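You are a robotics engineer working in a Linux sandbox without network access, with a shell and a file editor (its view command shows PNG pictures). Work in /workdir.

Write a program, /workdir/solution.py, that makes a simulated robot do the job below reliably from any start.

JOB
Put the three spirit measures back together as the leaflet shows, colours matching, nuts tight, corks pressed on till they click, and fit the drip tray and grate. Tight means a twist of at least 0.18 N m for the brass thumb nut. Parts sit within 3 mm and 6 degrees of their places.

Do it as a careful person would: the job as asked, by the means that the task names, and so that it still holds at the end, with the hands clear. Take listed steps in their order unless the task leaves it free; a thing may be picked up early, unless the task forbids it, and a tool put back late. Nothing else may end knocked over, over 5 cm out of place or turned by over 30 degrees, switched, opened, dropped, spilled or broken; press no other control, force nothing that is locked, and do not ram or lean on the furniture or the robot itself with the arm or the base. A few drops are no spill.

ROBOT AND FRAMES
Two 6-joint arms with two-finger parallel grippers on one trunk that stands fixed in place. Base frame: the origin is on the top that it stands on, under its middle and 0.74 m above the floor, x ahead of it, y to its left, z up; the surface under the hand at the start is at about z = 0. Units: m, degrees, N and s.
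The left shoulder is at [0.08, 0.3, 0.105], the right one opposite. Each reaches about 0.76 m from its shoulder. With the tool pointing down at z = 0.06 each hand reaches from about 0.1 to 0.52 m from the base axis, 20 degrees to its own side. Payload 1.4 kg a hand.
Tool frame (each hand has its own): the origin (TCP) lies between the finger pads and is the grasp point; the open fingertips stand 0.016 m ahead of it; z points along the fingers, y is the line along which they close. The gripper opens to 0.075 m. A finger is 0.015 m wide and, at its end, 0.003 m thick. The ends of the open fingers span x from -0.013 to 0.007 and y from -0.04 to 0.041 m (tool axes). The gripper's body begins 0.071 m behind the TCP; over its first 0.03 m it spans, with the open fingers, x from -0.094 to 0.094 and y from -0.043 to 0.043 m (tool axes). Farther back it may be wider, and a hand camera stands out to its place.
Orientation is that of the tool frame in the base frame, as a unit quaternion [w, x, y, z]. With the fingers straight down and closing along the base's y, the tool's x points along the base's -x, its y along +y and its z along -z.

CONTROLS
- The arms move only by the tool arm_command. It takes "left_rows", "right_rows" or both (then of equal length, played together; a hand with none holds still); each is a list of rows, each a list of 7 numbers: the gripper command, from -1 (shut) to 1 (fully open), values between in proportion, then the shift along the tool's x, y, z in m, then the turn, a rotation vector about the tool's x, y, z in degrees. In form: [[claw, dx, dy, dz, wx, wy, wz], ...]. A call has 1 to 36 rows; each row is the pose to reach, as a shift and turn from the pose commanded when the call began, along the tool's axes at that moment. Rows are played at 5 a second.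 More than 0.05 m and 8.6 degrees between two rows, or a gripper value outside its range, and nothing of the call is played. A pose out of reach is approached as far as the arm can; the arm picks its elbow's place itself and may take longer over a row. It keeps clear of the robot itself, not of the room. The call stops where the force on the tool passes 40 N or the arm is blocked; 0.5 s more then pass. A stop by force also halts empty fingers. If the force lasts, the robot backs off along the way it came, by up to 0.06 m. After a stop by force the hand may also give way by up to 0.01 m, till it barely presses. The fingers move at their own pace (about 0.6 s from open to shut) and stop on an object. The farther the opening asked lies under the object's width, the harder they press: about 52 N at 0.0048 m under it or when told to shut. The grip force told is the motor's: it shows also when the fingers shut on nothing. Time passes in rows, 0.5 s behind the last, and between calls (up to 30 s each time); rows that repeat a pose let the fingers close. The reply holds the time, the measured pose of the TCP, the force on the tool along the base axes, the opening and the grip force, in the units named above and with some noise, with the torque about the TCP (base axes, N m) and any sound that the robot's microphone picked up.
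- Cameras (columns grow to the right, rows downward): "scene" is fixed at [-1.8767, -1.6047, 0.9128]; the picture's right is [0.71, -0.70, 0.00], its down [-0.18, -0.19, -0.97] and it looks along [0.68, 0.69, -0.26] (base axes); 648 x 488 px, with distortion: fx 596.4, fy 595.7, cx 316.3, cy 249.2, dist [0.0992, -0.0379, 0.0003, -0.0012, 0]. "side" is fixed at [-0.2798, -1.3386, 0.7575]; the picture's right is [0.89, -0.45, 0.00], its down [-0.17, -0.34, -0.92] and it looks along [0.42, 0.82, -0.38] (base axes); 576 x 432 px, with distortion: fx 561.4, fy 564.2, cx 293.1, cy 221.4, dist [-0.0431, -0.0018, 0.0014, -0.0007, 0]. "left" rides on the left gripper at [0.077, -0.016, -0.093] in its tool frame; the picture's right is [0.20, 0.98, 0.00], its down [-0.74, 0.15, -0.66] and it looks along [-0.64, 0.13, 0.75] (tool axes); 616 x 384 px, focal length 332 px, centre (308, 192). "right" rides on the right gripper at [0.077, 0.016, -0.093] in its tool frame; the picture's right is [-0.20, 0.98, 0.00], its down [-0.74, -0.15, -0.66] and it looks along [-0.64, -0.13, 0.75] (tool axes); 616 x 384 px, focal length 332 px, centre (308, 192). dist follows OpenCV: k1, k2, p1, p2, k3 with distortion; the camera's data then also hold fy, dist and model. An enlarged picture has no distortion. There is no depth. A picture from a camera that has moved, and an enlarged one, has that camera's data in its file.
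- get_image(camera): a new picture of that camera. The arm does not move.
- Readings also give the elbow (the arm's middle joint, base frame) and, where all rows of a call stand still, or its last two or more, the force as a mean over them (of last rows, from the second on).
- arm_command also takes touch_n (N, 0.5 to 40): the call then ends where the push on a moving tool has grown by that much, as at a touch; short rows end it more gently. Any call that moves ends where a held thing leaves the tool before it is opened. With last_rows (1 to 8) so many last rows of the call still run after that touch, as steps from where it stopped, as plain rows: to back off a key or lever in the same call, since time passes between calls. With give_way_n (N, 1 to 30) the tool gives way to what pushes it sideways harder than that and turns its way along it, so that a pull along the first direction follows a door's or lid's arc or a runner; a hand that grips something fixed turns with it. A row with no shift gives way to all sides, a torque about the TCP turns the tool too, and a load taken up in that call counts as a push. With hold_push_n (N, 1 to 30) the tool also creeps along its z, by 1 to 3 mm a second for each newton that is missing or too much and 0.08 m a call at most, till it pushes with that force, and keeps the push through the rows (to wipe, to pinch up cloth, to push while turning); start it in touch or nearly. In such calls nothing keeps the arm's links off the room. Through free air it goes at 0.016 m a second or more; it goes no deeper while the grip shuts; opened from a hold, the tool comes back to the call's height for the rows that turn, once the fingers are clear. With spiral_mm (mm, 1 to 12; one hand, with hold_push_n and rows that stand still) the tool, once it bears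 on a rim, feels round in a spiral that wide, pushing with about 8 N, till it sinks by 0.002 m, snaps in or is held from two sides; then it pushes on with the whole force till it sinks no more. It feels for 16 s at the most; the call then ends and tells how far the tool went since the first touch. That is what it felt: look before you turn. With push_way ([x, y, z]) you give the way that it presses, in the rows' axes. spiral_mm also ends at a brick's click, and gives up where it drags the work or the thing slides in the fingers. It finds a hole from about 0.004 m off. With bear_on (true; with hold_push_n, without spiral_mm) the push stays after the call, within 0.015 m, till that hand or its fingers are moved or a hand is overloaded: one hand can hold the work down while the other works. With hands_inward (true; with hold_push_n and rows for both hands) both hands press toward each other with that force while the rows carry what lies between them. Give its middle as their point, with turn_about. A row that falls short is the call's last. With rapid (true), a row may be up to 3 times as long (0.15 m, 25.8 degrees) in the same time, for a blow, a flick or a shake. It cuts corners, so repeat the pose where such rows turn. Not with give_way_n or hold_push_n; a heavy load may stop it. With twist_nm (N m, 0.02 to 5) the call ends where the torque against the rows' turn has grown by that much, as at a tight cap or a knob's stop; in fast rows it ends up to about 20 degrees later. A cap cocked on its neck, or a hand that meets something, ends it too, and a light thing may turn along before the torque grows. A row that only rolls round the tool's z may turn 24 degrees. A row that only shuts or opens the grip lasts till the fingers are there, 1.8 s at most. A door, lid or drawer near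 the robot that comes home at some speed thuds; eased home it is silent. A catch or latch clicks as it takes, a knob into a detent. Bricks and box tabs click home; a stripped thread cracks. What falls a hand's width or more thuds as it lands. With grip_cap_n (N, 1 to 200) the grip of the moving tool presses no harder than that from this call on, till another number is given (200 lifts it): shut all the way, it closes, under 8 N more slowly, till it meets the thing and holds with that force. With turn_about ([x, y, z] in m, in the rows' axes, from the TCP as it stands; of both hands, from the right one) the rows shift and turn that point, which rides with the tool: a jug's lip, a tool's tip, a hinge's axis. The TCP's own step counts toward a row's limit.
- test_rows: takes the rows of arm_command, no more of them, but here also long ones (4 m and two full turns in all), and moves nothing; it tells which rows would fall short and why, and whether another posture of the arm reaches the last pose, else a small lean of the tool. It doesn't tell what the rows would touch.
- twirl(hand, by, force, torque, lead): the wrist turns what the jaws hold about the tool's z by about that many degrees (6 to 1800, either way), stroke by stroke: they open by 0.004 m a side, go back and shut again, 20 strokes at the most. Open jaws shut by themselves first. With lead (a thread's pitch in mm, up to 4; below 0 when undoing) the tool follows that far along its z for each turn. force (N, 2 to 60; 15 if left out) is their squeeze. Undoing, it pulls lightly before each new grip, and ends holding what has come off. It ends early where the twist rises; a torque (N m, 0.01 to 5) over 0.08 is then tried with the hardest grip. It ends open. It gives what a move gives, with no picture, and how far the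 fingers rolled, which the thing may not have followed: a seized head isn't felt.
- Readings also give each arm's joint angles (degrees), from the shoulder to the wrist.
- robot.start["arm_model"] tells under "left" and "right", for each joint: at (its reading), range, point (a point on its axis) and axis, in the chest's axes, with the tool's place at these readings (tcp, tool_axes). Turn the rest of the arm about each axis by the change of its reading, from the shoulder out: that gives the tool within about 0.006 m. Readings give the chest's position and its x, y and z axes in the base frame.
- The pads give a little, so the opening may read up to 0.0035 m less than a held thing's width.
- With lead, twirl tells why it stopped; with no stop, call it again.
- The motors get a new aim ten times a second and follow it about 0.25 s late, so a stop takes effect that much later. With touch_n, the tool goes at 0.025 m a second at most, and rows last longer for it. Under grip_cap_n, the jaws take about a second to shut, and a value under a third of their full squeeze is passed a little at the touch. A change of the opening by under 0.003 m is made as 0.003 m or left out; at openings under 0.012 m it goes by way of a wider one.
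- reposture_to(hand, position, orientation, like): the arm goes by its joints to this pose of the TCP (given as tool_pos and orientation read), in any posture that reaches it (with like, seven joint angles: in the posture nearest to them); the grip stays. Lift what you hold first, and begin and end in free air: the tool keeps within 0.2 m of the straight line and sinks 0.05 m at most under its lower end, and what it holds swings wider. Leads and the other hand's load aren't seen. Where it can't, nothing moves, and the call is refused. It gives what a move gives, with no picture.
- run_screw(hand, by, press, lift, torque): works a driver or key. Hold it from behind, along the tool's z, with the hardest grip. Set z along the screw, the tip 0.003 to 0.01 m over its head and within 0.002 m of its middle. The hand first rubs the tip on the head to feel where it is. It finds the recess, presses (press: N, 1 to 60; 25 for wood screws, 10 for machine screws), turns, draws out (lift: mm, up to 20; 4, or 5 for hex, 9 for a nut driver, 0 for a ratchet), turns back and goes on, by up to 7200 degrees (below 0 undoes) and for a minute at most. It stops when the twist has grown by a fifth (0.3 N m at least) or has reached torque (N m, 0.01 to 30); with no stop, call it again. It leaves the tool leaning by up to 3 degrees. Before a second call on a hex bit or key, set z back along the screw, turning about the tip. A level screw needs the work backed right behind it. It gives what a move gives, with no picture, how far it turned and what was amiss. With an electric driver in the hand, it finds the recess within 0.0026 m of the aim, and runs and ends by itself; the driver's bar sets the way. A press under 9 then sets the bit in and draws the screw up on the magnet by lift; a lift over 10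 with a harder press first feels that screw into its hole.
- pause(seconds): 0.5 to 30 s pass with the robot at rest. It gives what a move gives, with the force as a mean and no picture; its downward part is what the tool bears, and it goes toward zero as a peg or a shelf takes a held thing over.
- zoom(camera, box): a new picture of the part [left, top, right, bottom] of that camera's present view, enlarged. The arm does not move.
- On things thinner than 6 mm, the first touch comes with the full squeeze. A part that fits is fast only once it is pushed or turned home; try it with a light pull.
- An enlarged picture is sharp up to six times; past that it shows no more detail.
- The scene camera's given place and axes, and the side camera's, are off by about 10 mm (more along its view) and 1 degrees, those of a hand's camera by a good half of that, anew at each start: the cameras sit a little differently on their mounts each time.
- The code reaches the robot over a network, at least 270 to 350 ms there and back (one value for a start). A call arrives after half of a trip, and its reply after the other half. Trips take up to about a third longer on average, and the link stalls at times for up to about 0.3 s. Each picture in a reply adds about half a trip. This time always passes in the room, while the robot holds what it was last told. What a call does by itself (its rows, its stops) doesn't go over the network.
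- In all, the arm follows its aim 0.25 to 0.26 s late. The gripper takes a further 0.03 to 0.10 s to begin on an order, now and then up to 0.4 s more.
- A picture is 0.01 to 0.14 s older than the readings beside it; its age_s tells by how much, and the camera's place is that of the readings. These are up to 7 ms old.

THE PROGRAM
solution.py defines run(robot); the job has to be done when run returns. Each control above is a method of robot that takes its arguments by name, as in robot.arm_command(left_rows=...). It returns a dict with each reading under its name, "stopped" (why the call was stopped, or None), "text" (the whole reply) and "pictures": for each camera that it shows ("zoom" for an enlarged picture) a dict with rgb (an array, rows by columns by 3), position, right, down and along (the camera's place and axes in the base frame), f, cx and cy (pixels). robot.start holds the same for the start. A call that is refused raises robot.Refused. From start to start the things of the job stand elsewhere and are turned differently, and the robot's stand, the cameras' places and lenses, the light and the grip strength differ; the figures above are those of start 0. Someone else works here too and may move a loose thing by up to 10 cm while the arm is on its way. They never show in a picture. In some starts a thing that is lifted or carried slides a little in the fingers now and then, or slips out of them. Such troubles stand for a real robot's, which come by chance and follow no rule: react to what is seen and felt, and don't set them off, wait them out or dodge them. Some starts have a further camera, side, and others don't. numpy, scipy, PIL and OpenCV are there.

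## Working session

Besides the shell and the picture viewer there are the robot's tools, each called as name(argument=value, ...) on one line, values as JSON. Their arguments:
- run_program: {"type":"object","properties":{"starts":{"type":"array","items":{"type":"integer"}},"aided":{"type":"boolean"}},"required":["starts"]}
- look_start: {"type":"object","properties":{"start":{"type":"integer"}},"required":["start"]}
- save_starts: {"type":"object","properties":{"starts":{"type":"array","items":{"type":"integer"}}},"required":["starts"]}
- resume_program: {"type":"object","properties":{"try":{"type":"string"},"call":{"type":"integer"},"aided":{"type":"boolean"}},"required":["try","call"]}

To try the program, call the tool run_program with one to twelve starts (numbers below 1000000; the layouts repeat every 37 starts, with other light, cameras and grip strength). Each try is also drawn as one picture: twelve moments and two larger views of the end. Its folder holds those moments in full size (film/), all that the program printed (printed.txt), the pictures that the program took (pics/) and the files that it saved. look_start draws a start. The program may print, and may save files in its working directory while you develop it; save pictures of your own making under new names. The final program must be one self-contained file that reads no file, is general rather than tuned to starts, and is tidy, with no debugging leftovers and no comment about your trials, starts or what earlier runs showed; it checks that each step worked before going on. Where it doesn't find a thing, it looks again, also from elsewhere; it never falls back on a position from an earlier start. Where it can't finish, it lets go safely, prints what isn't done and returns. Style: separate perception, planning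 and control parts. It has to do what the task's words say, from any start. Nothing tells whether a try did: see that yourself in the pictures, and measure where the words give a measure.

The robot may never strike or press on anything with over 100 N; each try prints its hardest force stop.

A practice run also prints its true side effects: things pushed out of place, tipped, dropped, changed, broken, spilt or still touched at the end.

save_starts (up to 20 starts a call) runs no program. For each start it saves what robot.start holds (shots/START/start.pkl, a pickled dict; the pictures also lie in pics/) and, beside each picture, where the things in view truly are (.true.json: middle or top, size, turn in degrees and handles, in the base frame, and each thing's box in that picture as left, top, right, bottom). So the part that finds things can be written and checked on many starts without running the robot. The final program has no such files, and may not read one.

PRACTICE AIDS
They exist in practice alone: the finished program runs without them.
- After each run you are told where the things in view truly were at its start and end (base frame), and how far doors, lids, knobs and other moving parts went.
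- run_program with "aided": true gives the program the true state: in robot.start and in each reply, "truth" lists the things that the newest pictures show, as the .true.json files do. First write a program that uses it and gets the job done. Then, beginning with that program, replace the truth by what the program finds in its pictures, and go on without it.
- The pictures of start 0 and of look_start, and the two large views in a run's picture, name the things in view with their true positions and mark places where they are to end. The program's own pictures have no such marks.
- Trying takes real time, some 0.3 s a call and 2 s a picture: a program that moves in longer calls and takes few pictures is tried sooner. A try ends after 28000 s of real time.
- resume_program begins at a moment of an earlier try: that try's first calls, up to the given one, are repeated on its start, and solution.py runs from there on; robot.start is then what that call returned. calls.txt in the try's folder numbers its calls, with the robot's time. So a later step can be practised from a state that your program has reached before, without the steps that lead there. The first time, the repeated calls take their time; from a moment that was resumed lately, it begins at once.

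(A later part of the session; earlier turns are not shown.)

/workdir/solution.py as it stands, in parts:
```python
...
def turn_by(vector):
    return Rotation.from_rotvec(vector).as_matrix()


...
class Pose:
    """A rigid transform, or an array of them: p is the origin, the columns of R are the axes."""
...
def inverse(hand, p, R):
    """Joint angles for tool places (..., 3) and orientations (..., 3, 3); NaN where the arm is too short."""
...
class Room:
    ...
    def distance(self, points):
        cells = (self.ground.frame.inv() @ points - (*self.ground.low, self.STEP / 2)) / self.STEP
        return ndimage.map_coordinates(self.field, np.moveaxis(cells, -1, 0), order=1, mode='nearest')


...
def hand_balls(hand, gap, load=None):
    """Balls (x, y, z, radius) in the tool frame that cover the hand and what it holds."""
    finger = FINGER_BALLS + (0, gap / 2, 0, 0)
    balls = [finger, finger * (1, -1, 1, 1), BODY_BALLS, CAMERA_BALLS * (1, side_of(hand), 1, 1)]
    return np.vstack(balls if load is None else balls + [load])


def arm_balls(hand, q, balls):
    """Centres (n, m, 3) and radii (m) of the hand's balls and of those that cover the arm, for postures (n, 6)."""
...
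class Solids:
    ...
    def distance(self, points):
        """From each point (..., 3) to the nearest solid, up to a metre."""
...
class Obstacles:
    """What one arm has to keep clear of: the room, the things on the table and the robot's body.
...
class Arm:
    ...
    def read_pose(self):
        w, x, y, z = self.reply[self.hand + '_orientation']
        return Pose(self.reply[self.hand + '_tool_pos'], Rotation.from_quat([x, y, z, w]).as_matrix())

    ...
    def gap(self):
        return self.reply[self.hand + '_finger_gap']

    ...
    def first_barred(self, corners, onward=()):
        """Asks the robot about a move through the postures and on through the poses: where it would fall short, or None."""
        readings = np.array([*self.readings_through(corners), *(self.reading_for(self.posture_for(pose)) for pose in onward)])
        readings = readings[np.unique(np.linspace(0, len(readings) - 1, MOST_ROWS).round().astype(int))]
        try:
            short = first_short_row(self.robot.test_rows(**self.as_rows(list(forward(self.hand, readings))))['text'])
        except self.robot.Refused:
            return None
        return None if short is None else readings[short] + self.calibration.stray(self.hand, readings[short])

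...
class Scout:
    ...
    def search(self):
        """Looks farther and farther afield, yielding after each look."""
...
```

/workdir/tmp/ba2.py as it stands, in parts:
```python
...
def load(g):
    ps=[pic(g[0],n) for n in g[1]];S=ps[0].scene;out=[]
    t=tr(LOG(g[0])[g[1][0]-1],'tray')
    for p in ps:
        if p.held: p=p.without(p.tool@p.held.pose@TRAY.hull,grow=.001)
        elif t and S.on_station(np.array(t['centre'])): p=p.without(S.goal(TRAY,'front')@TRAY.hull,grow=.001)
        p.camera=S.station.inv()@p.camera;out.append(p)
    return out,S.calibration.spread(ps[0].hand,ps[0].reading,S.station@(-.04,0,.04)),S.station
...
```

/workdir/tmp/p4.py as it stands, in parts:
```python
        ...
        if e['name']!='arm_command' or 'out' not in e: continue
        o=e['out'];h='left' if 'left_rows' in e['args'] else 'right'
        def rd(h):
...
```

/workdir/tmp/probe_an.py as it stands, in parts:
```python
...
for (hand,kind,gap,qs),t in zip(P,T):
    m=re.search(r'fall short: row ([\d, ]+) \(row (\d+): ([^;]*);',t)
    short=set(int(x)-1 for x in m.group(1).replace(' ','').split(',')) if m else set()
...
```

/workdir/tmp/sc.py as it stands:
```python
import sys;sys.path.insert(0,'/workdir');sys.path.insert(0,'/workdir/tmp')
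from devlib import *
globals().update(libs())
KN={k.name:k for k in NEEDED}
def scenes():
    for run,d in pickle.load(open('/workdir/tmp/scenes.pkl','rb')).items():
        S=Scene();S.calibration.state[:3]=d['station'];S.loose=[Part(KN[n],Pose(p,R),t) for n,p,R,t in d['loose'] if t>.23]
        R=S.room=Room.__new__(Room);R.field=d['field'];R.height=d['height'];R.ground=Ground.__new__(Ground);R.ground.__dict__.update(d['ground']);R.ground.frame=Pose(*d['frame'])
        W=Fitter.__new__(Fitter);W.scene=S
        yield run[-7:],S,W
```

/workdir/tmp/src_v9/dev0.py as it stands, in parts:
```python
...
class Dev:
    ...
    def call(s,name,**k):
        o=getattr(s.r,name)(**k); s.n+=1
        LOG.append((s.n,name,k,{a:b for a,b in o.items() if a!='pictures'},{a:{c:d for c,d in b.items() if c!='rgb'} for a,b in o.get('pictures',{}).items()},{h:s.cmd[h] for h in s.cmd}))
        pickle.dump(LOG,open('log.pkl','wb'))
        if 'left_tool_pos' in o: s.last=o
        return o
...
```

```bash
cd /workdir; cat src/look.py src/scene.py
```

```text
# ---------------------------------------------------------------- control: moving and looking

SURVEY = [(yaw, -25, -3, 84, 40, 105) for yaw in (-20, 10, 40, 80, -55, -95, -135)]
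REAR_SURVEY = [(yaw, -25, -3, 84, -40, -105) for yaw in (-100, -142)] + [(115, -32, 0, 84, 40, 105), (125, -40, 12, 84, -20, -80)]
HELD = np.array([0.003, 0.0007, 0.003, 0.015, 0.08, 0.03])      # how far a part may sit from where it was (tool axes)
SEATED = np.array([0.002, 0.002, 0.01, 0.04, 0.04, 0.05])      # and from the place where it was left


def span_for(kind):
    """How much an enlarged picture of such a part shows."""
    return 1.3 * max(kind.height, 2 * kind.half_size[0]) + 0.02 if kind.round else 0.5


class Scout:
    """Moves and looks with one arm at a time, while the other waits out of the way or watches."""

    def __init__(self, robot):
        self.scene = Scene()
        self.arms = {hand: Arm(robot, hand, self.scene.calibration) for hand in HANDS}
        self.arm = self.arms['left']

    @property
    def other(self):
        return self.arms[other_than(self.arm.hand)]

    def obstacles(self, arm=None, **exceptions):
        hand = (arm or self.arm).hand
        return obstacles_in(self.scene, hand, beside=self.arms[other_than(hand)], **exceptions)

    def park(self, arm):
        if not arm.parked:
            arm.go(mirrored(arm.hand, PARKED), self.obstacles(arm))

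    def use(self, hand):
        """Puts that arm to work, with the other out of the way."""
        self.park(self.arms[other_than(hand)])
        self.arm = self.arms[hand]
        return self.arm

    def retreat(self, distance=0.045, **exceptions):
        arm = self.arm
        tool = plan_retreat(arm.hand, arm.pose, self.obstacles(**exceptions), arm.balls, distance)
        if tool is not None and arm.first_barred([arm.posture_for(tool)]) is None:
            arm.slide(tool, 0.1)

    @staticmethod
    def rise(arm):
        """From the start, straight up and back, before anything is known about the table."""
        start, (out, across, _) = arm.commanded, about(2, arm.reading[0]).T
        arm.play([Pose(start.p - 0.0008 * lean * out + max(0.0, 0.13 + 0.0046 * lean - start.p[2]) * UP,
                       turn_by(-np.radians(lean) * across) @ start.R) for lean in (1, 6, 11, 16, 22, 28, 34, 40)])
        arm.fix_command()
        arm.follow([mirrored(arm.hand, PARKED)])

    def find_mount(self):
        arm, fits = self.arm, []
        for posture in SURVEY[:3]:
            arm.follow([mirrored(arm.hand, posture)])
            picture = arm.picture(arm.pose @ (0, 0, 0.005), 0.065)
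            picture.camera, picture.blocked[:] = nominal_mount(arm.hand), 0
            fits.append(fit_mount(arm.hand, picture))
            if fits[-1][1] > 0.78:
                break
        mount, support = max(fits, key=lambda fit: fit[1])
        note('mount', arm.hand, (mount.p - nominal_mount(arm.hand).p) * 1000, [round(fit[1], 2) for fit in fits])
        if support < 0.55:
            raise Trouble(f'the {arm.hand} camera does not make out its fingers')
        self.scene.calibration.mounts[arm.hand] = mount

    def sweep(self, postures):
        """Wide pictures from those of the postures that can be reached."""
        arm, pictures = self.arm, []
        for posture in postures:
            obstacles, posture = self.obstacles(), mirrored(arm.hand, posture)
            if obstacles.clearance(arm.hand, posture, hand_balls(arm.hand, 0))[0] > 0.02:
                arm.go(posture, obstacles, 0)
                pictures.append(arm.picture())
        return pictures

    def survey(self):
        """Finds the station, the loose parts and the room."""
        scene, views = self.scene, {}
        for hand in HANDS:
            self.use(hand)
            self.find_mount()
            views[hand] = self.sweep(SURVEY)
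        found = {hand: find_station(views[hand]) for hand in HANDS}
        nearer, farther = sorted(HANDS, key=lambda hand: -found[hand][0])
        if found[nearer][0] < 0.45:
            raise Trouble('the station is nowhere to be seen')
        scene.calibration.place_station(found[nearer][1])
        for hand in (nearer, farther):
            for view in clearest(views[hand], scene.station @ corners_of(BEAM_LOW, BEAM_HIGH), 2):
                scene.calibration.moved(hand, 0.1)
                scene.correct([view])
                scene.locate_station([view])
        views = views[nearer] + views[farther]
        scene.correct(views)
        scene.take_in(views)
        scene.room = Room(scene.station)
        scene.room.take_in(views, scene.loose)

    def view_from(self, point, distance, elevation, turn, length=np.zeros(3)):
        """Brings the camera to see a point from that far and high, if it can.

        It looks from the arm's side, or from the station's front for a thing of some length, turned by so much."""
        arm, obstacles = self.arm, self.obstacles()
        side = -self.scene.station.R[:, 0] if length.any() else ARM_BASE[arm.hand] - point
        posture, cost = view_posture(arm.hand, point, arm.posture, obstacles, distance, elevation, heading_of(side) + turn, length=length)
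        note('view', arm.hand, turn, round(cost, 1))
        if posture is not None:
            arm.go(posture, obstacles, FULL_OPENING)
        return posture is not None

    def watch(self, point, elevation):
        """Brings the other hand's camera to see a point across the working hand's line of sight, if it can."""
        watcher, obstacles = self.other, self.obstacles(self.other)
        if watcher.parked:
            posture, cost = view_posture(watcher.hand, point, watcher.posture, obstacles, 0.28, elevation, across=unit(self.arm.eye - point))
            note('watch', round(cost, 1))
            if posture is not None:
                watcher.go(posture, obstacles, FULL_OPENING)
                self.scene.locate_station([self.side_picture(point)], point)

    def side_picture(self, point, span=None):
        """The watching hand's picture, with the working arm marked where it hides the point or what is before it."""
        arm, picture = self.arm, self.other.picture(span and point, span)
        centres, radii = arm_balls(arm.hand, arm.posture[None], hand_balls(arm.hand, arm.gap))
        picture.block_balls(centres[0], radii, np.linalg.norm(point - picture.camera.p) + (span / 4 if span else np.inf))
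        return picture

    def calibrate(self, hand):
        """Looks at the station from several sides, to learn how that arm strays from its readings."""
        self.use(hand)
        for turn, elevation in ((0.7, 45), (-0.6, 45), (0, 32)):
            if self.view_from(self.scene.station @ (0, 0, 0.1), 0.3, elevation, turn):
                self.scene.locate_station([self.arm.picture()])

    def look_at(self, point, seed=0, length=np.zeros(3)):
        """Brings a camera over the point and updates the parts there. Tells whether one could get there."""
        options = [(*view_posture(hand, point, arm.posture, obstacles_in(self.scene, hand), length=length, seed=seed), hand)
                   for hand, arm in self.arms.items()]
        posture, _, hand = min(options, key=lambda option: option[1] + 4 * np.linalg.norm(point - ARM_BASE[option[2]]))
        if posture is not None:
            self.use(hand).go(posture, self.obstacles(), FULL_OPENING)
            self.scene.take_in([self.arm.picture()])
        return posture is not None

    def inspect(self, part, seed):
        """A close look at a spotted part. Returns what is there, or None."""
        scene, credible, part.sure = self.scene, part.sure or part.trust > 0.55, False
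        reached = self.look_at(part.middle, seed, part.length)
        if credible and not reached:
            return part
        there = [other for other in scene.loose if overlap(part, other) and other.kind in relatives(part.kind) and not other.sure]
        scene.loose = [other for other in scene.loose if other not in there]
        kinds = scene.missing(relatives(part.kind)) or [part.kind]
        if reached and there:
            span = span_for(part.kind) + 0.01 if part.kind in OPAQUE else 0.16 if part.kind.round else 0.2
            seen = identify(scene.without_plate(scene.without_station(self.arm.picture(there[0].middle, span))), there[0], kinds)
            note('inspect', part.kind.name, '->', seen.kind.name, seen.middle, seen.pose.R[:, 2], round(seen.trust, 2))
            if seen.trust > (0.42 if seen.kind in TUBES.values() else 0.5):
                scene.confirm(seen)
                return seen
        note('not there', part.kind.name, part.middle, reached, len(there))
        scene.dismissed += there
        return None

    def search(self):
        """Looks farther and farther afield, yielding after each look."""
        scene = self.scene
        for part in scene.dismissed[-2:]:
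            scene.dismissed = []
            yield self.look_at(part.middle, seed=99)
        for y in (0.06, -0.06):
            scene.dismissed = []
            yield self.look_at(scene.station @ (0.085, y, 0))
        for postures, hand in itertools.product((REAR_SURVEY, SURVEY), HANDS):
            self.use(hand)
            views, scene.dismissed = self.sweep(postures), []
            scene.take_in(views)
            scene.room.take_in(views, scene.loose)
            yield True

    def find(self, kind, but=()):
        """A loose part of this kind, freshly seen from near, but none of those given."""
        search = self.search()
        for look in range(40):
            spotted = [part for part in self.scene.candidates(kind) if part not in but]
            if spotted:
                part = self.inspect(spotted[0], look)
                if part and part.kind is kind:
                    return part
            elif next(search, None) is None:
                break
        raise NotFound(f'no {kind.name} is to be found')

    def see_held(self, picture=None):
        """Measures how the part sits in the fingers; if it has slid, it is sought farther off."""
        arm = self.arm
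        kind, tool, guess = arm.held.kind, arm.pose, arm.carried.pose
        picture = picture or arm.picture(guess @ kind.middle, span_for(kind))
        axes, pads = np.kron(np.eye(2), tool.R), tool @ PADS
        anchor = guess if kind.round else tool @ arm.taken.pose
        fit = fit_shape([picture], kind.shape, anchor, axes @ np.diag(HELD ** 2) @ axes.T, pads, 0.006, [guess])
        if likeness(picture, kind, fit) < 0.62:
            starts = [guess.nudged(np.r_[0, 0, 0, tool.R[:, 1] * turn], pads) for turn in np.radians(np.arange(-45, 46, 5))]
            other = fit_shape([picture], kind.shape, anchor, axes @ np.diag((3 * HELD) ** 2) @ axes.T, pads, 0.014, starts)
            fit = other if likeness(picture, kind, other) > likeness(picture, kind, fit) + 0.04 else fit
        x = (tool.inv() @ fit.pose).offset_from((arm.held if kind.round else arm.taken).pose, PADS); note('  held', kind.name, x[:3] * 1000, np.degrees(x[3:]), round(likeness(picture, kind, fit), 2), fit.count, 'gap', arm.gap)
        if likeness(picture, kind, fit) < 0.35:
            raise Trouble(f'the {kind.name} does not show in the fingers')
        arm.held = Part(kind, tool.inv() @ fit.pose)

    def sight(self, place, height):
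        """Measures the held part, and the station where the part's foot will be at that height over its place."""
        arm, kind = self.arm, self.arm.held.kind
        point = self.scene.goal(kind, place).raised(height).p
        close = arm.picture((point + arm.carried.middle) / 2, span_for(kind) + 0.02)
        self.see_held(close)
        pictures = [close] if close.f < 1.3 * arm.lens['f'] else [arm.picture(), close]
        self.scene.locate_station([picture.without(arm.carried.pose @ kind.hull, grow=0.0005) for picture in pictures], point)
        if not self.other.parked:
            self.see_from_aside(close, point)

    def see_from_aside(self, close, point):
        """Measures the held part with both cameras: the watching one tells how far it is from the other."""
        arm, part = self.arm, self.arm.carried
        side = self.side_picture(part.middle, span_for(part.kind) + 0.04)
        located = self.scene.locate_station([side.without(part.pose @ part.kind.hull, grow=0.002)], point)
        self.scene.correct([side, close])
        part, sight, spread = arm.carried, unit(part.middle - arm.eye), np.diag([0.0015] * 3 + [0.03] * 3) ** 2
        spread[:3, :3] += 0.006 ** 2 * np.outer(sight, sight)
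        seen = fit_part(side, part.kind, part.pose, 0.012, spread, (0,) if part.kind.round else (0, -1.5, 1.5), [close])
        x = seen.pose.offset_from(part.pose, part.middle); note('  aside', x[:3] * 1000, np.degrees(x[3:]), round(seen.trust, 2), located)
        if located and seen.trust > 0.4:
            arm.held = Part(part.kind, arm.pose.inv() @ seen.pose)

    def picture_of_place(self, kind, place, height=0.0, span=None, aside=False):
        """A close picture of a part's place. Its camera is corrected by what shows of the station round the part."""
        scene, goal = self.scene, self.scene.goal(kind, place)
        picture = (self.side_picture if aside else self.arm.picture)(goal.raised(height) @ kind.middle, span or span_for(kind) + 0.04)
        scene.locate_station([picture.without(np.vstack([goal @ kind.hull, goal.raised(height) @ kind.hull]), grow=0.002)], goal.p)
        scene.correct([picture])
        return picture

    def looks_at_round(self, kind, place):
        """Yields the part that was left at its place, as it shows from where the hands are and then from elsewhere."""
        scene, height, highest = self.scene, NUT_REST * (kind is NUT), rims_of(kind, place)[0][0] + 0.012
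        pictures = [self.picture_of_place(kind, place, height, aside=aside) for aside in (True, False)[int(self.other.parked):]]
        yield fit_part(pictures[0], kind, scene.goal(kind, place).raised(height), 0.012, SEATED, others=pictures[1:])
        for hand, turn in itertools.product((self.arm.hand, self.other.hand), (0.6, -0.6)):
            self.use(hand)
            if self.view_from(scene.goal(kind, place).raised(highest / 2) @ kind.middle, 0.2, 35, turn):
                picture = self.picture_of_place(kind, place, highest / 2, span_for(kind) + 0.04 + highest)
                yield seek_over(picture, kind, scene.goal(kind, place), highest)

    def looks_at_long(self, kind, place):
        """Yields the long part that was left at its place, each time from two views of all of it and of its ends."""
        scene, earlier = self.scene, []
        for hand, (turn, elevation) in itertools.product((self.arm.hand, self.other.hand), ((0.6, 42), (-0.4, 72))):
            arm, goal = self.use(hand), scene.goal(kind, place)
            if self.view_from(goal @ kind.middle, 0.22, elevation, turn, goal.R[:, 1]):
                pictures = [arm.picture()] + [arm.picture(goal @ (0, y, 0.01), 0.1) for y in (0.08, -0.08)]
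                scene.locate_station([picture.without(goal @ TRAY.hull, grow=0.001) for picture in pictures], goal.p)
                scene.correct(pictures)
                if earlier:
                    yield seek_long(pictures + earlier, kind, scene.goal(kind, place), LONG_LEFT, 0.03)
                earlier = pictures

    def examine(self, kind, place):
        """The part that was left at its place, as it sits there, or None. It takes two clear looks to find fault."""
        scene, seen = self.scene, []
        for look, part in enumerate((self.looks_at_round if kind.round else self.looks_at_long)(kind, place)):
            note('check', kind.name, place, np.array(scene.misfit(part, place)) * (1000, 1000, 57.3), scene.offset(part, place).p * 1000, round(part.trust, 2))
            if part.trust > 0.5 and scene.sits_right(part, place):
                return part
            seen += [part] * bool(scene.misfit(part, place)[1] > -0.004)
            if look > 0 and sum(part.trust > 0.55 for part in seen) > 1:
                break
        return max((part for part in seen if part.trust > 0.4), key=lambda part: part.trust, default=None)

    def nut_gap(self, place, guess):
        """How far the nut is over its head."""
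        picture, spread = self.picture_of_place(NUT, place, guess, 0.06), [0.002, 0.002, 0.004, 0.02, 0.02, 0.02]
        goals = [self.scene.goal(kind, place) for kind in (NUT, HEADS[place])]
        nut = fit_part(picture, NUT, goals[0].raised(guess), 0.007, spread)
        head = fit_part(picture.without(nut.pose @ NUT.hull), HEADS[place], goals[1], 0.006, spread)
        note('  gap', np.array([(nut.pose.p - goals[0].p)[2], (head.pose.p - goals[1].p)[2]]) * 1000, round(nut.trust, 2), round(head.trust, 2))
        if nut.trust < 0.35:
            raise Trouble(f'the nut does not show on the {place} rod')
        return (nut.pose.p - goals[0].p)[2] - (head.pose.p - goals[1].p)[2] * (head.trust > 0.35)


# ---------------------------------------------------------------- perception: what is where

KIT_RADIUS = 0.64           # farther from the station, things belong to other jobs


def overlap(one, other):
    """Whether two sightings claim the same place."""
    if one.kind.round and other.kind.round:
        return np.linalg.norm((one.middle - other.middle)[:2]) < 0.03
    a, b = ((part.pose @ part.kind.cells)[:, :2] for part in (one, other))
    return np.linalg.norm(a[:, None] - b, axis=2).min() < 0.008


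def is_gone(picture, part):
    """Whether the picture shows bare table where an opaque part was."""
    shown = picture.shows(picture.project(part.pose @ part.kind.hull)).mean()
    if part.kind in TUBES.values() or shown < (1 if part.kind.round else 0.5):
        return False
    return bare_mask(picture)[outline_mask(picture, part.kind, part.pose, 0.004)].mean() > 0.95


class Scene:
    """The station with what is fitted to it, the loose parts and the room."""

    def __init__(self):
        self.calibration = Calibration()
        self.fitted = []                # kind, place
        self.loose = []
        self.dismissed = []             # sightings that a close look did not bear out
        self.fallen = set()             # kinds that may lie toppled
        self.room = None
        self.barred = {hand: [] for hand in HANDS}

    @property
    def station(self):
        return self.calibration.station

    def goal(self, kind, place):
        return self.station @ goal_of(kind, place)

    def station_shape(self):
        shape = base_shape()
        for kind, place in self.fitted:
            shape.include(kind.shape, goal_of(kind, place).p, weight=0.35 * kind.round)
        return shape

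    def locate_station(self, pictures, pivot=None):
        """Fits the station to pictures from one posture, learns from that and corrects their cameras."""
        calibration, hand, reading = self.calibration, pictures[0].hand, pictures[0].reading
        pivot = self.station @ (0, 0, 0.1) if pivot is None else pivot
        spread, shape = calibration.spread(hand, reading, pivot), self.station_shape()
        doubt = np.sqrt(np.diag(spread))
        turns = (0, -3, 3, -6, 6) if doubt[5] > 0.025 else (0,)
        fit = fit_shape(pictures, shape, self.station, spread, pivot, min(0.08, 3 * doubt[:3].max() + 0.002),
                        turned_about(self.station, pivot, turns), np.clip(doubt[:3].max(), 0.0015, 0.006))
        found = fit.support > (0.5 if doubt[:3].max() > 0.005 else 0.45) and fit.count > 40
        note('  station', hand, 'doubt', doubt[:3] * 1000, 'shift', fit.pose.offset_from(self.station, pivot) * np.repeat((1000, 57.3), 3), round(fit.support, 2), fit.count)
        if found:
            calibration.learn(hand, reading, fit)
            self.correct(pictures)
        return found

    def correct(self, pictures):
        for picture in pictures:
            picture.camera = self.calibration.camera(picture.hand, picture.reading)

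    def on_station(self, point):
        local = (self.station.inv() @ point)[:2]
        return (local > PLATE_LOW[:2]).all() and (local < PLATE_HIGH[:2]).all()

    def without_station(self, picture):
        """A copy of the picture in which the station and the trunk count as hidden, and the station's plate as table."""
        rods = [corners_of((-0.005, y - 0.005, 0.07), (0.005, y + 0.005, ROD_TOP[colour])) for colour, y in ROD_Y.items()]
        bodies = [corners_of(BEAM_LOW, BEAM_HIGH), *rods] + [goal_of(kind, place) @ kind.hull for kind, place in self.fitted]
        picture = picture.without(corners_of((-0.035, -0.035, 0), (0.035, 0.035, 0.1)), *(self.station @ body for body in bodies))
        covered = picture.without(self.station @ corners_of(PLATE_LOW, PLATE_HIGH))
        plate = (covered.blocked > picture.blocked) & (np.linalg.norm(picture.tint - GREY, axis=2) < 0.2)
        picture.tint = picture.tint * ~plate[..., None]
        return picture

    def without_plate(self, picture):
        """Hides the plate as well, whose edges may pass for a part's, unless a part may have fallen on it."""
        if any(kind.round for kind in self.fallen):
            return picture
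        return picture.without(self.station @ corners_of(PLATE_LOW, PLATE_HIGH))

    def missing(self, kinds):
        """Those of the kinds of which not all parts are fitted or have been seen from near."""
        known = [kind for kind, _ in self.fitted] + [part.kind for part in self.loose if part.sure]
        return [kind for kind in kinds if known.count(kind) < NEEDED[kind]]

    def sightings_in(self, pictures):
        tubes, found = self.missing(TUBES.values()), []
        for picture in pictures:
            clear = tube_parts(self.without_plate(picture), tubes, self.fallen & set(tubes)) if tubes else []
            for part in opaque_parts(picture) + clear:
                part.trust *= min(1.0, 0.4 / np.linalg.norm(part.middle - picture.camera.p))
                found.append(part)
        for hand in {picture.hand for picture in pictures if self.missing((TRAY, GRATE))}:
            own = [self.without_plate(picture) for picture in pictures if picture.hand == hand]
            found += long_parts(own, self.fallen & {TRAY, GRATE})
        return [part.at_rest() for part in found
                if (part.kind in self.fallen or not self.on_station(part.middle))
                and np.linalg.norm(part.middle - self.station.p) < KIT_RADIUS
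                and not any(overlap(part, other) and other.kind in relatives(part.kind) for other in self.dismissed)]

    def take_in(self, pictures):
        """Brings the list of loose parts up to date with wide pictures."""
        pictures = [self.without_station(picture) for picture in pictures]
        self.loose = [part for part in self.loose if not any(is_gone(picture, part) for picture in pictures)]
        fresh = []
        for part in sorted(self.sightings_in(pictures), key=lambda part: -part.trust):
            same = [other for other in self.loose if other.sure and overlap(part, other)]
            if not same and not any(overlap(part, other) for other in fresh):
                fresh.append(part)
        self.loose = fresh + [part for part in self.loose if not any(overlap(part, other) for other in fresh)]

    def confirm(self, part):
        """Takes in a part that was seen from near. Once all of a sort are known, other sightings of it were false."""
        part.sure = True
        self.loose = [other for other in self.loose if not overlap(part, other)] + [part]
        self.loose = [other for other in self.loose if other.sure or self.missing(relatives(other.kind))]

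    def candidates(self, kind):
        """The loose parts that are or may be of this kind, the likeliest first."""
        parts = [part for part in self.loose if part.kind is kind or part.kind in relatives(kind) and not part.sure]
        return sorted(parts, key=lambda part: (part.kind is not kind, 0.5 * np.linalg.norm(part.middle - self.station.p) - part.trust))

    def offset(self, part, place):
        """A part's pose in the frame of its place; of its symmetries, the least turned."""
        poses = self.goal(part.kind, place).inv() @ part.pose @ part.kind.symmetries
        return poses[np.trace(poses.R, axis1=1, axis2=2).argmax()]

    def misfit(self, part, place):
        """How far a part is from its place: sideways and, at its highest, in height (m); and its tilt (radians)."""
        offset, middle = self.offset(part, place), part.kind.middle
        points = middle[None] if part.kind.round else part.kind.hull[::2]
        return (np.linalg.norm((offset @ middle - middle)[:2]), (offset @ points - points)[:, 2].max(),
                np.arccos(offset.R[2, 2].clip(-1, 1)))

    def sits_right(self, part, place):
        """Whether a part is in its place; a nut or a cork may still have to be driven home."""
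        aside, over, tilt = self.misfit(part, place)
        spare = 0.009 if part.kind in (NUT, CORK) else 0.0
        most_aside, most_over = {TRAY: (0.004, 0.0024), GRATE: (0.0028, 0.0022)}.get(part.kind, (0.0032, 0.003 + spare))
        return aside < most_aside and -0.004 < over < most_over and tilt < np.radians(9 if spare else 6)
```

```bash
cd /workdir; cat src/calib.py src/geom.py; grep -n "def fit_mount" -A42 src/track.py
```

```text
# ---------------------------------------------------------------- perception: where the hands truly are

def gravity_torques(hand, q):
    """Roughly what the arm's weight puts on each joint (N m)."""
    (shoulder, elbow, wrist, swing, tcp), axes = arm_frames(hand, q)
    masses = [((shoulder + elbow) / 2, 1.3), ((elbow + wrist) / 2, 1.3), (swing + axes[3] @ (0, 0, 0.04), 0.4),
              (tcp + axes[4] @ (-0.04, 0, -0.115), 0.9)]
    pitch = axes[0][:, 1]
    joints = [(shoulder, pitch, 0), (elbow, pitch, 1), (wrist, pitch, 2), (swing, axes[3][:, 2], 3),
              (swing, axes[4][:, 2], 3)]
    return np.array([0.0] + [9.81 * np.cross(UP, sum(m * (c - place) for c, m in masses[first:])) @ axis
                             for place, axis, first in joints])


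def mounting_effects(hand, q):
    """The joint turns that do the same to the tool as small errors in how the arm and the hand are mounted.

    Those are: the arm's shifts aside and up, the hand's three shifts, the arm's pitch and the hand's two tilts."""
    tool, aside = forward(hand, q), np.array([0.0, 1.0, 0.0])
    eye = tool @ nominal_mount(hand).p
    screws = [np.r_[shift, 0, 0, 0] for shift in (aside, UP, *tool.R.T)]
    screws += [np.r_[np.cross(axis, tool.p - pivot), axis]
               for axis, pivot in ((aside, ARM_BASE[hand] * (1, 1, 0)), (tool.R[:, 0], eye), (tool.R[:, 1], eye))]
    weights = np.repeat((1, 0.2), 3)[:, None]
    joints = weights * jacobian(hand, q)
    return np.linalg.solve(joints.T @ joints + 0.012 ** 2 * np.eye(6), joints.T @ (weights * np.transpose(screws)))


class Calibration:
    """A Kalman filter for the station's place and for how the links stray from the joint readings.

    Each joint has an offset, a give under gravity and a play; then come the errors of mounting, and for each
    joint a part that holds for the present posture only. Both arms' first joints may share an offset."""

    LOCAL = np.radians([0.12, 0.15, 0.15, 0.22, 0.22, 0.22])
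    SPREAD = np.r_[np.radians([0.6, 0.6, 0.6, 2.5, 2.5, 2.5, 0, 0.06, 0.06, 0.45, 0.45, 0.45, 0, 0, 0, 0.2, 0.2, 0.2]),
                   0.003, 0.002, 0.0015, 0.001, 0.0015, np.radians([0.5, 0.3, 0.4]), LOCAL]
    USUAL = np.r_[np.zeros(18), 0, -0.001, 0.002, 0, -0.001, np.radians(-0.7), np.zeros(8)]
    SHARED_YAW = np.radians(1.8)
    FIT_NOISE = np.diag([0.00015] * 3 + [0.001] * 3) ** 2

    def __init__(self):
        size = len(self.SPREAD)
        self.slots = {hand: 3 + size * i + np.arange(size) for i, hand in enumerate(HANDS)}
        self.state = np.r_[np.zeros(3), self.USUAL, self.USUAL]
        self.covariance = np.diag(np.r_[0.02, 0.02, 0.06, self.SPREAD, self.SPREAD] ** 2)
        self.covariance[np.ix_(*[(3, 3 + size)] * 2)] += self.SHARED_YAW ** 2
        self.mounts = {hand: nominal_mount(hand) for hand in HANDS}

    @property
    def station(self):
        return Pose((*self.state[:2], 0), about(2, self.state[2]))

    def place_station(self, pose):
        self.state[:3] = (*pose.p[:2], heading_of(pose.R[:, 0]))

    @staticmethod
    def terms(hand, q):
        load = gravity_torques(hand, q)
        return np.hstack([np.eye(6), np.diag(load), np.diag(np.tanh(load / 0.1)), mounting_effects(hand, q), np.eye(6)])

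    def stray(self, hand, q):
        return self.terms(hand, q) @ self.state[self.slots[hand]]

    def tool(self, hand, reading):
        return forward(hand, reading + self.stray(hand, reading))

    def camera(self, hand, reading):
        return self.tool(hand, reading) @ self.mounts[hand]

    def moved(self, hand, distance):
        """The farther the hand has gone, the less of the last posture's own error is left."""
        local, kept = self.slots[hand][-6:], np.exp(-distance / 0.25)
        self.state[local] *= kept
        self.covariance[local] *= kept
        self.covariance[:, local] *= kept
        self.covariance[local, local] += (1 - kept ** 2) * self.LOCAL ** 2

    def apparent_shift(self, hand, reading, pivot):
        """How each entry of the state shifts and turns the station about the pivot, as this camera sees it."""
        effect = np.zeros((6, len(self.state)))
        effect[0, 0] = effect[1, 1] = effect[5, 2] = 1
        effect[:3, 2] = np.cross(UP, pivot - self.station.p)
        joints = jacobian(hand, reading)
        joints[:3] += np.cross(joints[3:].T, pivot - forward(hand, reading).p).T
        effect[:, self.slots[hand]] = -joints @ self.terms(hand, reading)
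        return effect

    def spread(self, hand, reading, pivot):
        effect = self.apparent_shift(hand, reading, pivot)
        return effect @ self.covariance @ effect.T + self.FIT_NOISE

    def learn(self, hand, reading, fit):
        """Takes in a fit of the station that was made with this filter's station as guess and its spread."""
        spread = self.spread(hand, reading, fit.pivot)
        gain = self.covariance @ self.apparent_shift(hand, reading, fit.pivot).T @ np.linalg.inv(spread)
        self.state += gain @ fit.pose.offset_from(self.station, fit.pivot)
        self.covariance -= gain @ (spread - np.linalg.inv(np.linalg.inv(spread) + fit.information)) @ gain.T


def fit_mount(hand, picture):
    """Where the camera sits on the hand, and how well that fits a picture of the open fingers set in the tool frame."""
    mount, shape = nominal_mount(hand), fingers_shape(FULL_OPENING)
    starts = [Pose(unit(-mount.p) * depth) for depth in np.arange(-0.021, 0.022, 0.003)]
    fits = [fit_shape([picture], shape, Pose(), [0.006] * 3 + [0.004] * 3, mount.p, 0.018, [start], 0.001) for start in starts]
    best = max(fits, key=lambda fit: fit.support)
    return best.pose.inv() @ mount, best.support


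# ---------------------------------------------------------------- geometry

def unit(v):
    v = np.asarray(v, float)
    return v / (np.linalg.norm(v, axis=-1, keepdims=True) + 1e-12)


def wrap(angle):
    return (angle + np.pi) % (2 * np.pi) - np.pi


def about(axis, angle):
    """The rotation matrices about axis 0, 1 or 2 for an angle or an array of angles."""
    angle = np.asarray(angle, float)
    i, j = (axis + 1) % 3, (axis + 2) % 3
    R = np.zeros(angle.shape + (3, 3))
    R[..., axis, axis] = 1
    R[..., i, i] = R[..., j, j] = np.cos(angle)
    R[..., j, i] = np.sin(angle)
    R[..., i, j] = -np.sin(angle)
    return R


def turn_of(R):
    return Rotation.from_matrix(R).as_rotvec()


def turn_by(vector):
    return Rotation.from_rotvec(vector).as_matrix()


def turn_between(a, b):
    """The smallest rotation that takes direction a to direction b."""
    axis = np.cross(a, b)
    return turn_by(unit(axis) * np.arctan2(np.linalg.norm(axis), np.dot(a, b)))


def heading_of(v):
    return np.arctan2(v[1], v[0])


def corners_of(low, high):
    return np.array(list(itertools.product(*zip(low, high))))


class Pose:
    """A rigid transform, or an array of them: p is the origin, the columns of R are the axes."""

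    def __init__(self, p=(0, 0, 0), R=None):
        self.p = np.array(p, float)
        self.R = np.eye(3) if R is None else np.array(R, float)

    @staticmethod
    def stack(poses):
        return Pose([pose.p for pose in poses], [pose.R for pose in poses])

    def __len__(self):
        return len(self.p)

    def __getitem__(self, index):
        return Pose(self.p[index], self.R[index])

    def __matmul__(self, other):
        if isinstance(other, Pose):
            return Pose(self.p + (self.R @ other.p[..., None])[..., 0], self.R @ other.R)
        return np.asarray(other, float) @ self.R.T + self.p

    def inv(self):
        return Pose(-self.R.T @ self.p, self.R.T)

    def shifted(self, d):
        return Pose(self.p + d, self.R)

    def raised(self, height):
        return self.shifted(height * UP)

    def nudged(self, x, pivot):
        """Shifted by x[:3] and turned by the rotation vector x[3:] about the pivot."""
        turn = turn_by(x[3:])
        return Pose(pivot + turn @ (self.p - pivot) + x[:3], turn @ self.R)

    def offset_from(self, other, pivot):
        """The x for which other.nudged(x, pivot) is this pose."""
        turn = self.R @ other.R.T
        return np.r_[self.p - pivot - turn @ (other.p - pivot), turn_of(turn)]

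    def toward(self, other, share):
        return self.nudged(share * other.offset_from(self, self.p), self.p)


# ---------------------------------------------------------------- kinematics
# Joints: base yaw, shoulder, elbow, wrist pitch, wrist swing, roll (radians, the same senses for both arms).

ARM_BASE = {'left': np.array([0.06, 0.3, 0.105]), 'right': np.array([0.06, -0.3, 0.105])}
SHOULDER, UPPER_ARM, FOREARM = np.array([0.02, 0, 0]), np.array([0, 0, 0.264]), np.array([0.245, 0, 0.06])
WRIST, HAND = np.array([0.074, 0, 0]), np.array([0.044, 0, 0.1663])
TOOL_AT_ZERO = np.array([[0, 0, 1.0], [0, 1, 0], [-1, 0, 0]])
JOINT_LOW = np.radians([-148, -88, -74, -88, -88, -118])
JOINT_HIGH = np.radians([148, 118, 80, 88, 88, 118])


def arm_frames(hand, q):
    """For joint angles (..., 6): the places of shoulder, elbow, wrist, swing joint and TCP, and the link axes."""
    q = np.asarray(q, float)
    base = about(2, q[..., 0])
    upper, fore, wrist = (base @ about(1, q[..., 1:n].sum(-1)) for n in (2, 3, 4))
    tool = wrist @ about(2, q[..., 4]) @ about(0, q[..., 5]) @ TOOL_AT_ZERO
    steps = [ARM_BASE[hand] + base @ SHOULDER, upper @ UPPER_ARM, fore @ FOREARM, wrist @ WRIST, tool @ HAND]
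    return np.cumsum(steps, axis=0), (base, upper, fore, wrist, tool)


def forward(hand, q):
    places, axes = arm_frames(hand, q)
    return Pose(places[-1], axes[-1])


def jacobian(hand, q):
    """How the TCP shifts and the tool turns for a small turn of each joint."""
    places, (base, _, _, wrist, tool) = arm_frames(hand, q)
    axes = np.array([UP, base[:, 1], base[:, 1], base[:, 1], wrist[:, 2], tool[:, 2]])
    on_axis = np.array([ARM_BASE[hand], *places[:4], places[3]])
    return np.vstack([np.cross(axes, places[-1] - on_axis).T, axes.T])


def inverse(hand, p, R):
    """Joint angles for tool places (..., 3) and orientations (..., 3, 3); NaN where the arm is too short."""
    w = p - R @ HAND - ARM_BASE[hand]
    yaw = np.arctan2(w[..., 1], w[..., 0])
    rest = about(2, -yaw) @ R @ TOOL_AT_ZERO.T
    swing = np.arcsin(np.clip(rest[..., 1, 0], -1, 1))
    pitch = np.arctan2(-rest[..., 2, 0], rest[..., 0, 0])
    rest = about(2, -swing) @ about(1, -pitch) @ rest
    out = np.hypot(w[..., 0], w[..., 1]) - SHOULDER[0] - WRIST[0] * np.cos(pitch)
    up = w[..., 2] + WRIST[0] * np.sin(pitch)
    span, upper = np.hypot(out, up), UPPER_ARM[2]
    cosine = (upper ** 2 + span ** 2 - FOREARM @ FOREARM) / (2 * upper * span)
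    shoulder = np.arctan2(out, up) - np.arccos(np.where(np.abs(cosine) < 1, cosine, np.nan))
    fore = np.arctan2(FOREARM[2], FOREARM[0]) - np.arctan2(up - upper * np.cos(shoulder), out - upper * np.sin(shoulder))
    roll = np.arctan2(rest[..., 2, 1], rest[..., 1, 1])
    return np.stack([yaw, shoulder, fore - shoulder, pitch - fore, swing, roll], axis=-1)


def joint_room(q):
    """Degrees to the nearest joint limit; far below zero where there is no solution."""
    return np.degrees(np.nan_to_num(np.minimum(q - JOINT_LOW, JOINT_HIGH - q).min(-1), nan=-9))


def within_limits(q):
    return np.clip(q, JOINT_LOW + 0.02, JOINT_HIGH - 0.02)


def tool_axes(heading, lean):
    """Fingers down and closing level, the camera facing 'heading', the fingertips leaning that way by 'lean'."""
    return about(2, heading) @ about(1, np.pi / 2 - np.asarray(lean)) @ TOOL_AT_ZERO


def side_of(hand):
    return 1 if hand == 'right' else -1


def other_than(hand):
    return HANDS[hand == 'left']


def mirrored(hand, degrees):
    """Joint angles for either hand from those of the right one."""
    return np.radians(degrees) * ((-1, 1, 1, 1, -1, -1) if hand == 'left' else 1)
```

```bash
cd /workdir; grep -v "every row" runs/038_start40/notes.txt | grep -v "  station" | tail -75 | cut -c1-230
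```

```text
 495   # right hand would fall short: row 16 (row 16: the arm would meet the robot's body; short by 0.026 m and 0.0 degrees; no clear posture reaches the last pose from here; it does with the tool turned by [1
 495 barred right [131.5   3.1  27.2  61.  -40.   91.9] [40.1  6.3] 0.078
 495 TROUBLE the right arm has no free way
 502 inspect float -> float [-0.059 -0.042  0.008] [0. 0. 1.] 0.83
 502 move float right cost 3.31 lean 45.0 None False
 504   # right hand would fall short: row 15, 16 (row 15: the arm would meet the robot's body; short by 0.013 m and 0.0 degrees; another posture of the arm reaches the last pose)
 504 barred right [129.6 -13.3  59.3  11.  -32.6  39.7] [5.  3.7] 0.157
 504 TROUBLE the right arm has no free way
 511 inspect float -> float [-0.059 -0.042  0.008] [0. 0. 1.] 0.82
 511 move float right cost 4.88 lean -15.0 [ 0.12 -0.08  0.  ] False
 513   # right hand would fall short: row 25, 26 (row 25: the arm would meet the robot's body; short by 0.021 m and 0.0 degrees; another posture of the arm reaches the last pose)
 513 barred right [129.9  17.9  22.6  57.1 -13.  -59.2] [3.9 9.2] 0.093
 513 TROUBLE the right arm has no free way
 520 inspect float -> float [-0.059 -0.042  0.008] [0. 0. 1.] 0.83
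 520 move float right cost 5.09 lean 40.0 None False
 522   # right hand would fall short: row 18 (row 18: the arm would meet the robot's body; short by 0.012 m and 0.0 degrees; no clear posture reaches the last pose from here; it does with the tool turned by [1
 522 barred right [131.3  -2.3  32.8  52.2 -39.4  78.7] [40.1  4.7] 0.081
 522 TROUBLE the right arm has no free way
 529 inspect float -> float [-0.06  -0.042  0.008] [0. 0. 1.] 0.82
 529 move float right cost 6.25 lean 45.0 None False
 531   # right hand would fall short: row 15, 16 (row 15: the arm would meet the robot's body; short by 0.006 m and 0.0 degrees; another posture of the arm reaches the last pose)
 531 barred right [132.1  -8.3  54.2  19.  -38.7  53.1] [5.  4.7] 0.151
 531 TROUBLE the right arm has no free way
 538 inspect float -> float [-0.059 -0.042  0.008] [0. 0. 1.] 0.82
 538 move float right cost 6.4 lean -30.0 [0.32 0.14 0.  ] False
 540   # right hand would fall short: row 26, 27 (row 26: the arm would meet the robot's body; short by 0.016 m and 0.0 degrees; another posture of the arm reaches the last pose)
 540 barred right [135.4  27.6  16.2  64.6 -24.1 -50.6] [4.3 8.8] 0.101
 540 TROUBLE the right arm has no free way
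 547 inspect float -> float [-0.059 -0.042  0.008] [0. 0. 1.] 0.83
 547 move float right cost 7.46 lean 45.0 None False
 549   # right hand would fall short: row 19 (row 19: the arm would meet the robot's body; short by 0.006 m and 0.0 degrees; no clear posture reaches the last pose from here; it does with the tool turned by [-
 549 barred right [134.3   4.6  27.5  62.2 -44.8  96. ] [40.2  2.3] 0.09
 549 TROUBLE the right arm has no free way
 556 inspect float -> float [-0.06  -0.042  0.008] [0. 0. 1.] 0.83
 556 move float right cost 7.49 lean -15.0 [ 0.12 -0.08  0.  ] False
 558   # right hand would fall short: row 24, 25, 26, 27, 28 (row 24: the arm would meet the robot's body; short by 0.004 m and 1.0 degrees; no clear posture reaches the last pose from here; it does with the t
 558 barred right [130.   19.2   4.8  75.5  -8.4 -41.2] [52.4 20.6] 0.027
 558 TROUBLE the right arm has no free way
 565 inspect float -> float [-0.06  -0.042  0.008] [0. 0. 1.] 0.83
 565 move float right cost 7.65 lean 45.0 None False
 567   # right hand would fall short: row 14, 15 (row 14: the arm would meet the robot's body; short by 0.019 m and 0.0 degrees; no clear posture reaches the last pose from here; it does with the tool turned b
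 567 barred right [126.3 -17.1  63.2   5.  -24.7  27.4] [ 5.  -1.7] 0.164
 567 TROUBLE the right arm has no free way
 574 inspect float -> float [-0.06  -0.042  0.008] [0. 0. 1.] 0.83
 574 move float right cost 8.09 lean 0.0 [ 0.12 -0.08  0.  ] 0.1
 576   # right hand would fall short: row 32, 33, 34 (row 32: the arm would meet the robot's body; short by 0.011 m and 0.0 degrees; no clear posture reaches the last pose from here)
 576 barred right [124.2   2.6  29.9  52.   -2.5 -65.9] [17.6 11.6] 0.041
 576 TROUBLE the right arm has no free way
 583 inspect float -> float [-0.06  -0.042  0.008] [0. 0. 1.] 0.82
 583 move float left cost 8.44 lean -25.0 [0.22 0.04 0.  ] 0.1
 587 escape 12 True [66.7]
 589 escape 12 True [80.8]
 591 escape 12 True [83.3]
 592 TROUBLE the left arm has no free way
 600 inspect float -> float [-0.06  -0.042  0.008] [0. 0. 1.] 0.82
 600 move float right cost 9.05 lean -20.0 [0.32 0.14 0.  ] 0.19
 602   # right hand would fall short: row 25, 26, 27, 28, 29, 30, 31, 32, 33, 34, 35, 36 (row 25: joint 6 at its end (1 is at the shoulder); short by 0.004 m and 135.0 degrees; another posture of the arm reach
 602 barred right [127.9 -38.8  38.4  51.3 -10.  -57.5] [143.   29.1] 0.297
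 602 TROUBLE the right arm has no free way
 609 inspect float -> float [-0.059 -0.042  0.009] [0. 0. 1.] 0.83
 609 move float right cost 9.98 lean -30.0 [0.32 0.14 0.  ] False
 611   # right hand would fall short: row 30, 36 (row 30: the arm would meet the robot's body; short by 0.014 m and 331.0 degrees; another posture of the arm reaches the last pose)
 611 barred right [138.8  13.1  16.1  72.5 -20.  -43.9] [54.8 33.8] 0.093
 611 TROUBLE the right arm has no free way
 618 inspect float -> float [-0.06  -0.042  0.008] [0. 0. 1.] 0.82
 618 move float right cost 10.27 lean -5.0 [0.32 0.14 0.  ] 0.19
 620   # right hand would fall short: row 25, 26, 27 (row 25: the arm would meet the robot's body; short by 0.005 m and 0.0 degrees; no clear posture reaches the last pose from here)
 620 barred right [127.9   9.9  22.8  55.7 -12.  -31.8] [18.7  7.3] 0.041
 620 TROUBLE the right arm has no free way
 627 inspect float -> float [-0.06  -0.042  0.008] [0. 0. 1.] 0.83
 627 move float left cost 10.18 lean 45.0 [0.32 0.14 0.  ] 0.1
 630 escape 12 True [67.9]
 632 escape 12 True [83.5]
 634 escape 12 True [82.5]
 635 TROUBLE the left arm has no free way
```

```bash
cd /workdir/tmp; cat rp.py | head -40; cat > tr2.py <<'E'
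import sys,pickle,re
sys.path.insert(0,'/workdir')
from solution import *
np.set_printoptions(precision=1,suppress=True,linewidth=200)
L=pickle.load(open('/workdir/runs/038_start40/log.pkl','rb'))['log']
last={}
for n,c in enumerate(L):
    if 'out' not in c: continue
    if c['name']=='test_rows' and "robot's body" in c['out']['text']:
        hand='left' if 'left_rows' in c['args'] else 'right'
        rows=np.array(c['args'][hand+'_rows'])
        o=last['o']; w,x,y,z=o[hand+'_orientation']; P=Pose(o[hand+'_tool_pos'],Rotation.from_quat([x,y,z,w]).as_matrix())
        poses=P@Pose(rows[:,1:4],turn_by(np.radians(rows[:,4:])))
        q=inverse(hand,poses.p,poses.R)
        t=c['out']['text']; bad=[int(s)-1 for s in re.search(r'fall short: row ([\d, ]+)',t)[1].replace(',',' ').split()]
        ob=Obstacles(None,[])
        g=[]
        for gap in ((rows[0,0]+1)/2*0.075,o[hand+'_finger_gap']):
            b=hand_balls(hand,gap); ce,ra=arm_balls(hand,q,b); d=ob.body.distance(ce)-ra
            g.append(d.min(1)*1000)
        i=bad[0]
        print(n,hand,'open %.0f/%.0f'%((rows[0,0]+1)/2*75,o[hand+'_finger_gap']*1000),bad,g[0][max(0,i-3):i],'|',g[0][i:i+3],'ball',d[i].argmin(),ce[i,d[i].argmin()]*1000,re.search(r'short by [\d.]+',t)[0])
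    elif c['name']!='test_rows' and 'left_tool_pos' in c['out']: last['o']=c['out']
E
OMP_NUM_THREADS=1 python3 tr2.py
```

```text
"replay helpers: pic(run,n) -> Picture with camera; scene_at(run,n)"
from sc import *
import functools
@functools.lru_cache(None)
def LOG(run): return load2('/workdir/runs/'+run)
def pic(run,n):
    e=LOG(run)[n-1];v=e['view'];p=Picture(picdata(e),Pose(*v['cam']));p.hand=v['hand'];p.reading=v['reading'];p.tint=tint_of(p.rgb)-v['tint'];p.blocked=cv2.imdecode(v['blocked'],0);p.gap=v['gap']
    p.tool=p.camera@Pose(*v['mount']).inv();p.held=v['held'] and Part(KN[v['held'][0]],Pose(*v['held'][1:]))
    S=p.scene=Scene();S.calibration.state=v['state'].copy();S.calibration.covariance=v['cov'].copy();S.calibration.mounts[p.hand]=Pose(*v['mount'])
    return p
class U(pickle.Unpickler):
    def persistent_load(s,k):
        if k[0]=='kind': return KN[k[1]]
        if k[0]=='room': u=U(open(s.folder+'/room.pkl','rb'));return u.load()
        return globals()[k[1].lstrip('_')] if k[0]=='class' else None
def state(run,n):
    u=U(open(f'/workdir/runs/{run}/state_{n}.pkl','rb'));u.folder='/workdir/runs/'+run;return u.load()
_state=state
def state(run,n):
    W=_state(run,n);W.scene.__dict__.setdefault('barred',{h:[] for h in HANDS});return W
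485 right open 37/37 [17] [34.4 20.1  0.9] | [0.1] ball 40 [-48.2 -39.  189.2] short by 0.006
494 right open 37/37 [15] [26.  17.6  8.5] | [-8.7] ball 14 [-58.6 -10.3 176.5] short by 0.026
503 right open 37/37 [14, 15] [30.8 31.6 14.5] | [-5.5  2.5] ball 15 [-27.4 -41.3  14.4] short by 0.013
512 right open 37/37 [24, 25] [20.8 15.1 11.5] | [4.8 5. ] ball 15 [-55.  -23.5  12.8] short by 0.021
521 right open 37/37 [17] [30.2 22.2  7.1] | [-2.9] ball 14 [-64.2 -11.5 176. ] short by 0.012
530 right open 37/37 [14, 15] [36.8 37.6 20.4] | [-0.3  3.5] ball 15 [-29.  -46.4  14.8] short by 0.006
539 right open 37/37 [25, 26] [17.8 10.7  8.6] | [2. 5.] ball 15 [-53.  -21.1  15.7] short by 0.016
548 right open 37/37 [18] [37.8 27.5  8.7] | [-0.6] ball 14 [-65.6 -15.2 178.2] short by 0.006
557 right open 37/37 [23, 24, 25, 26, 27] [59.1 40.2 20. ] | [10.5  0.5  2.2] ball 57 [-125.1  -61.4  339.2] short by 0.004
566 right open 37/37 [13, 14] [28.  27.8 11.5] | [-6.7  0.8] ball 15 [-30.  -37.9  14.6] short by 0.019
575 right open 37/37 [31, 32, 33] [7.8 3.8 0.5] | [6.  3.9 5.8] ball 60 [-104.2  -37.9  224.8] short by 0.011
610 right open 37/37 [29, 35] [42.5 38.3 38.3] | [32.1 28.8 17.7] ball 15 [-59.6 -50.9  81.5] short by 0.014
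619 right open 37/37 [24, 25, 26] [22.9 14.1 10.3] | [ 0.7 -5.1 -5. ] ball 15 [-48.4 -27.6  47.9] short by 0.005
```

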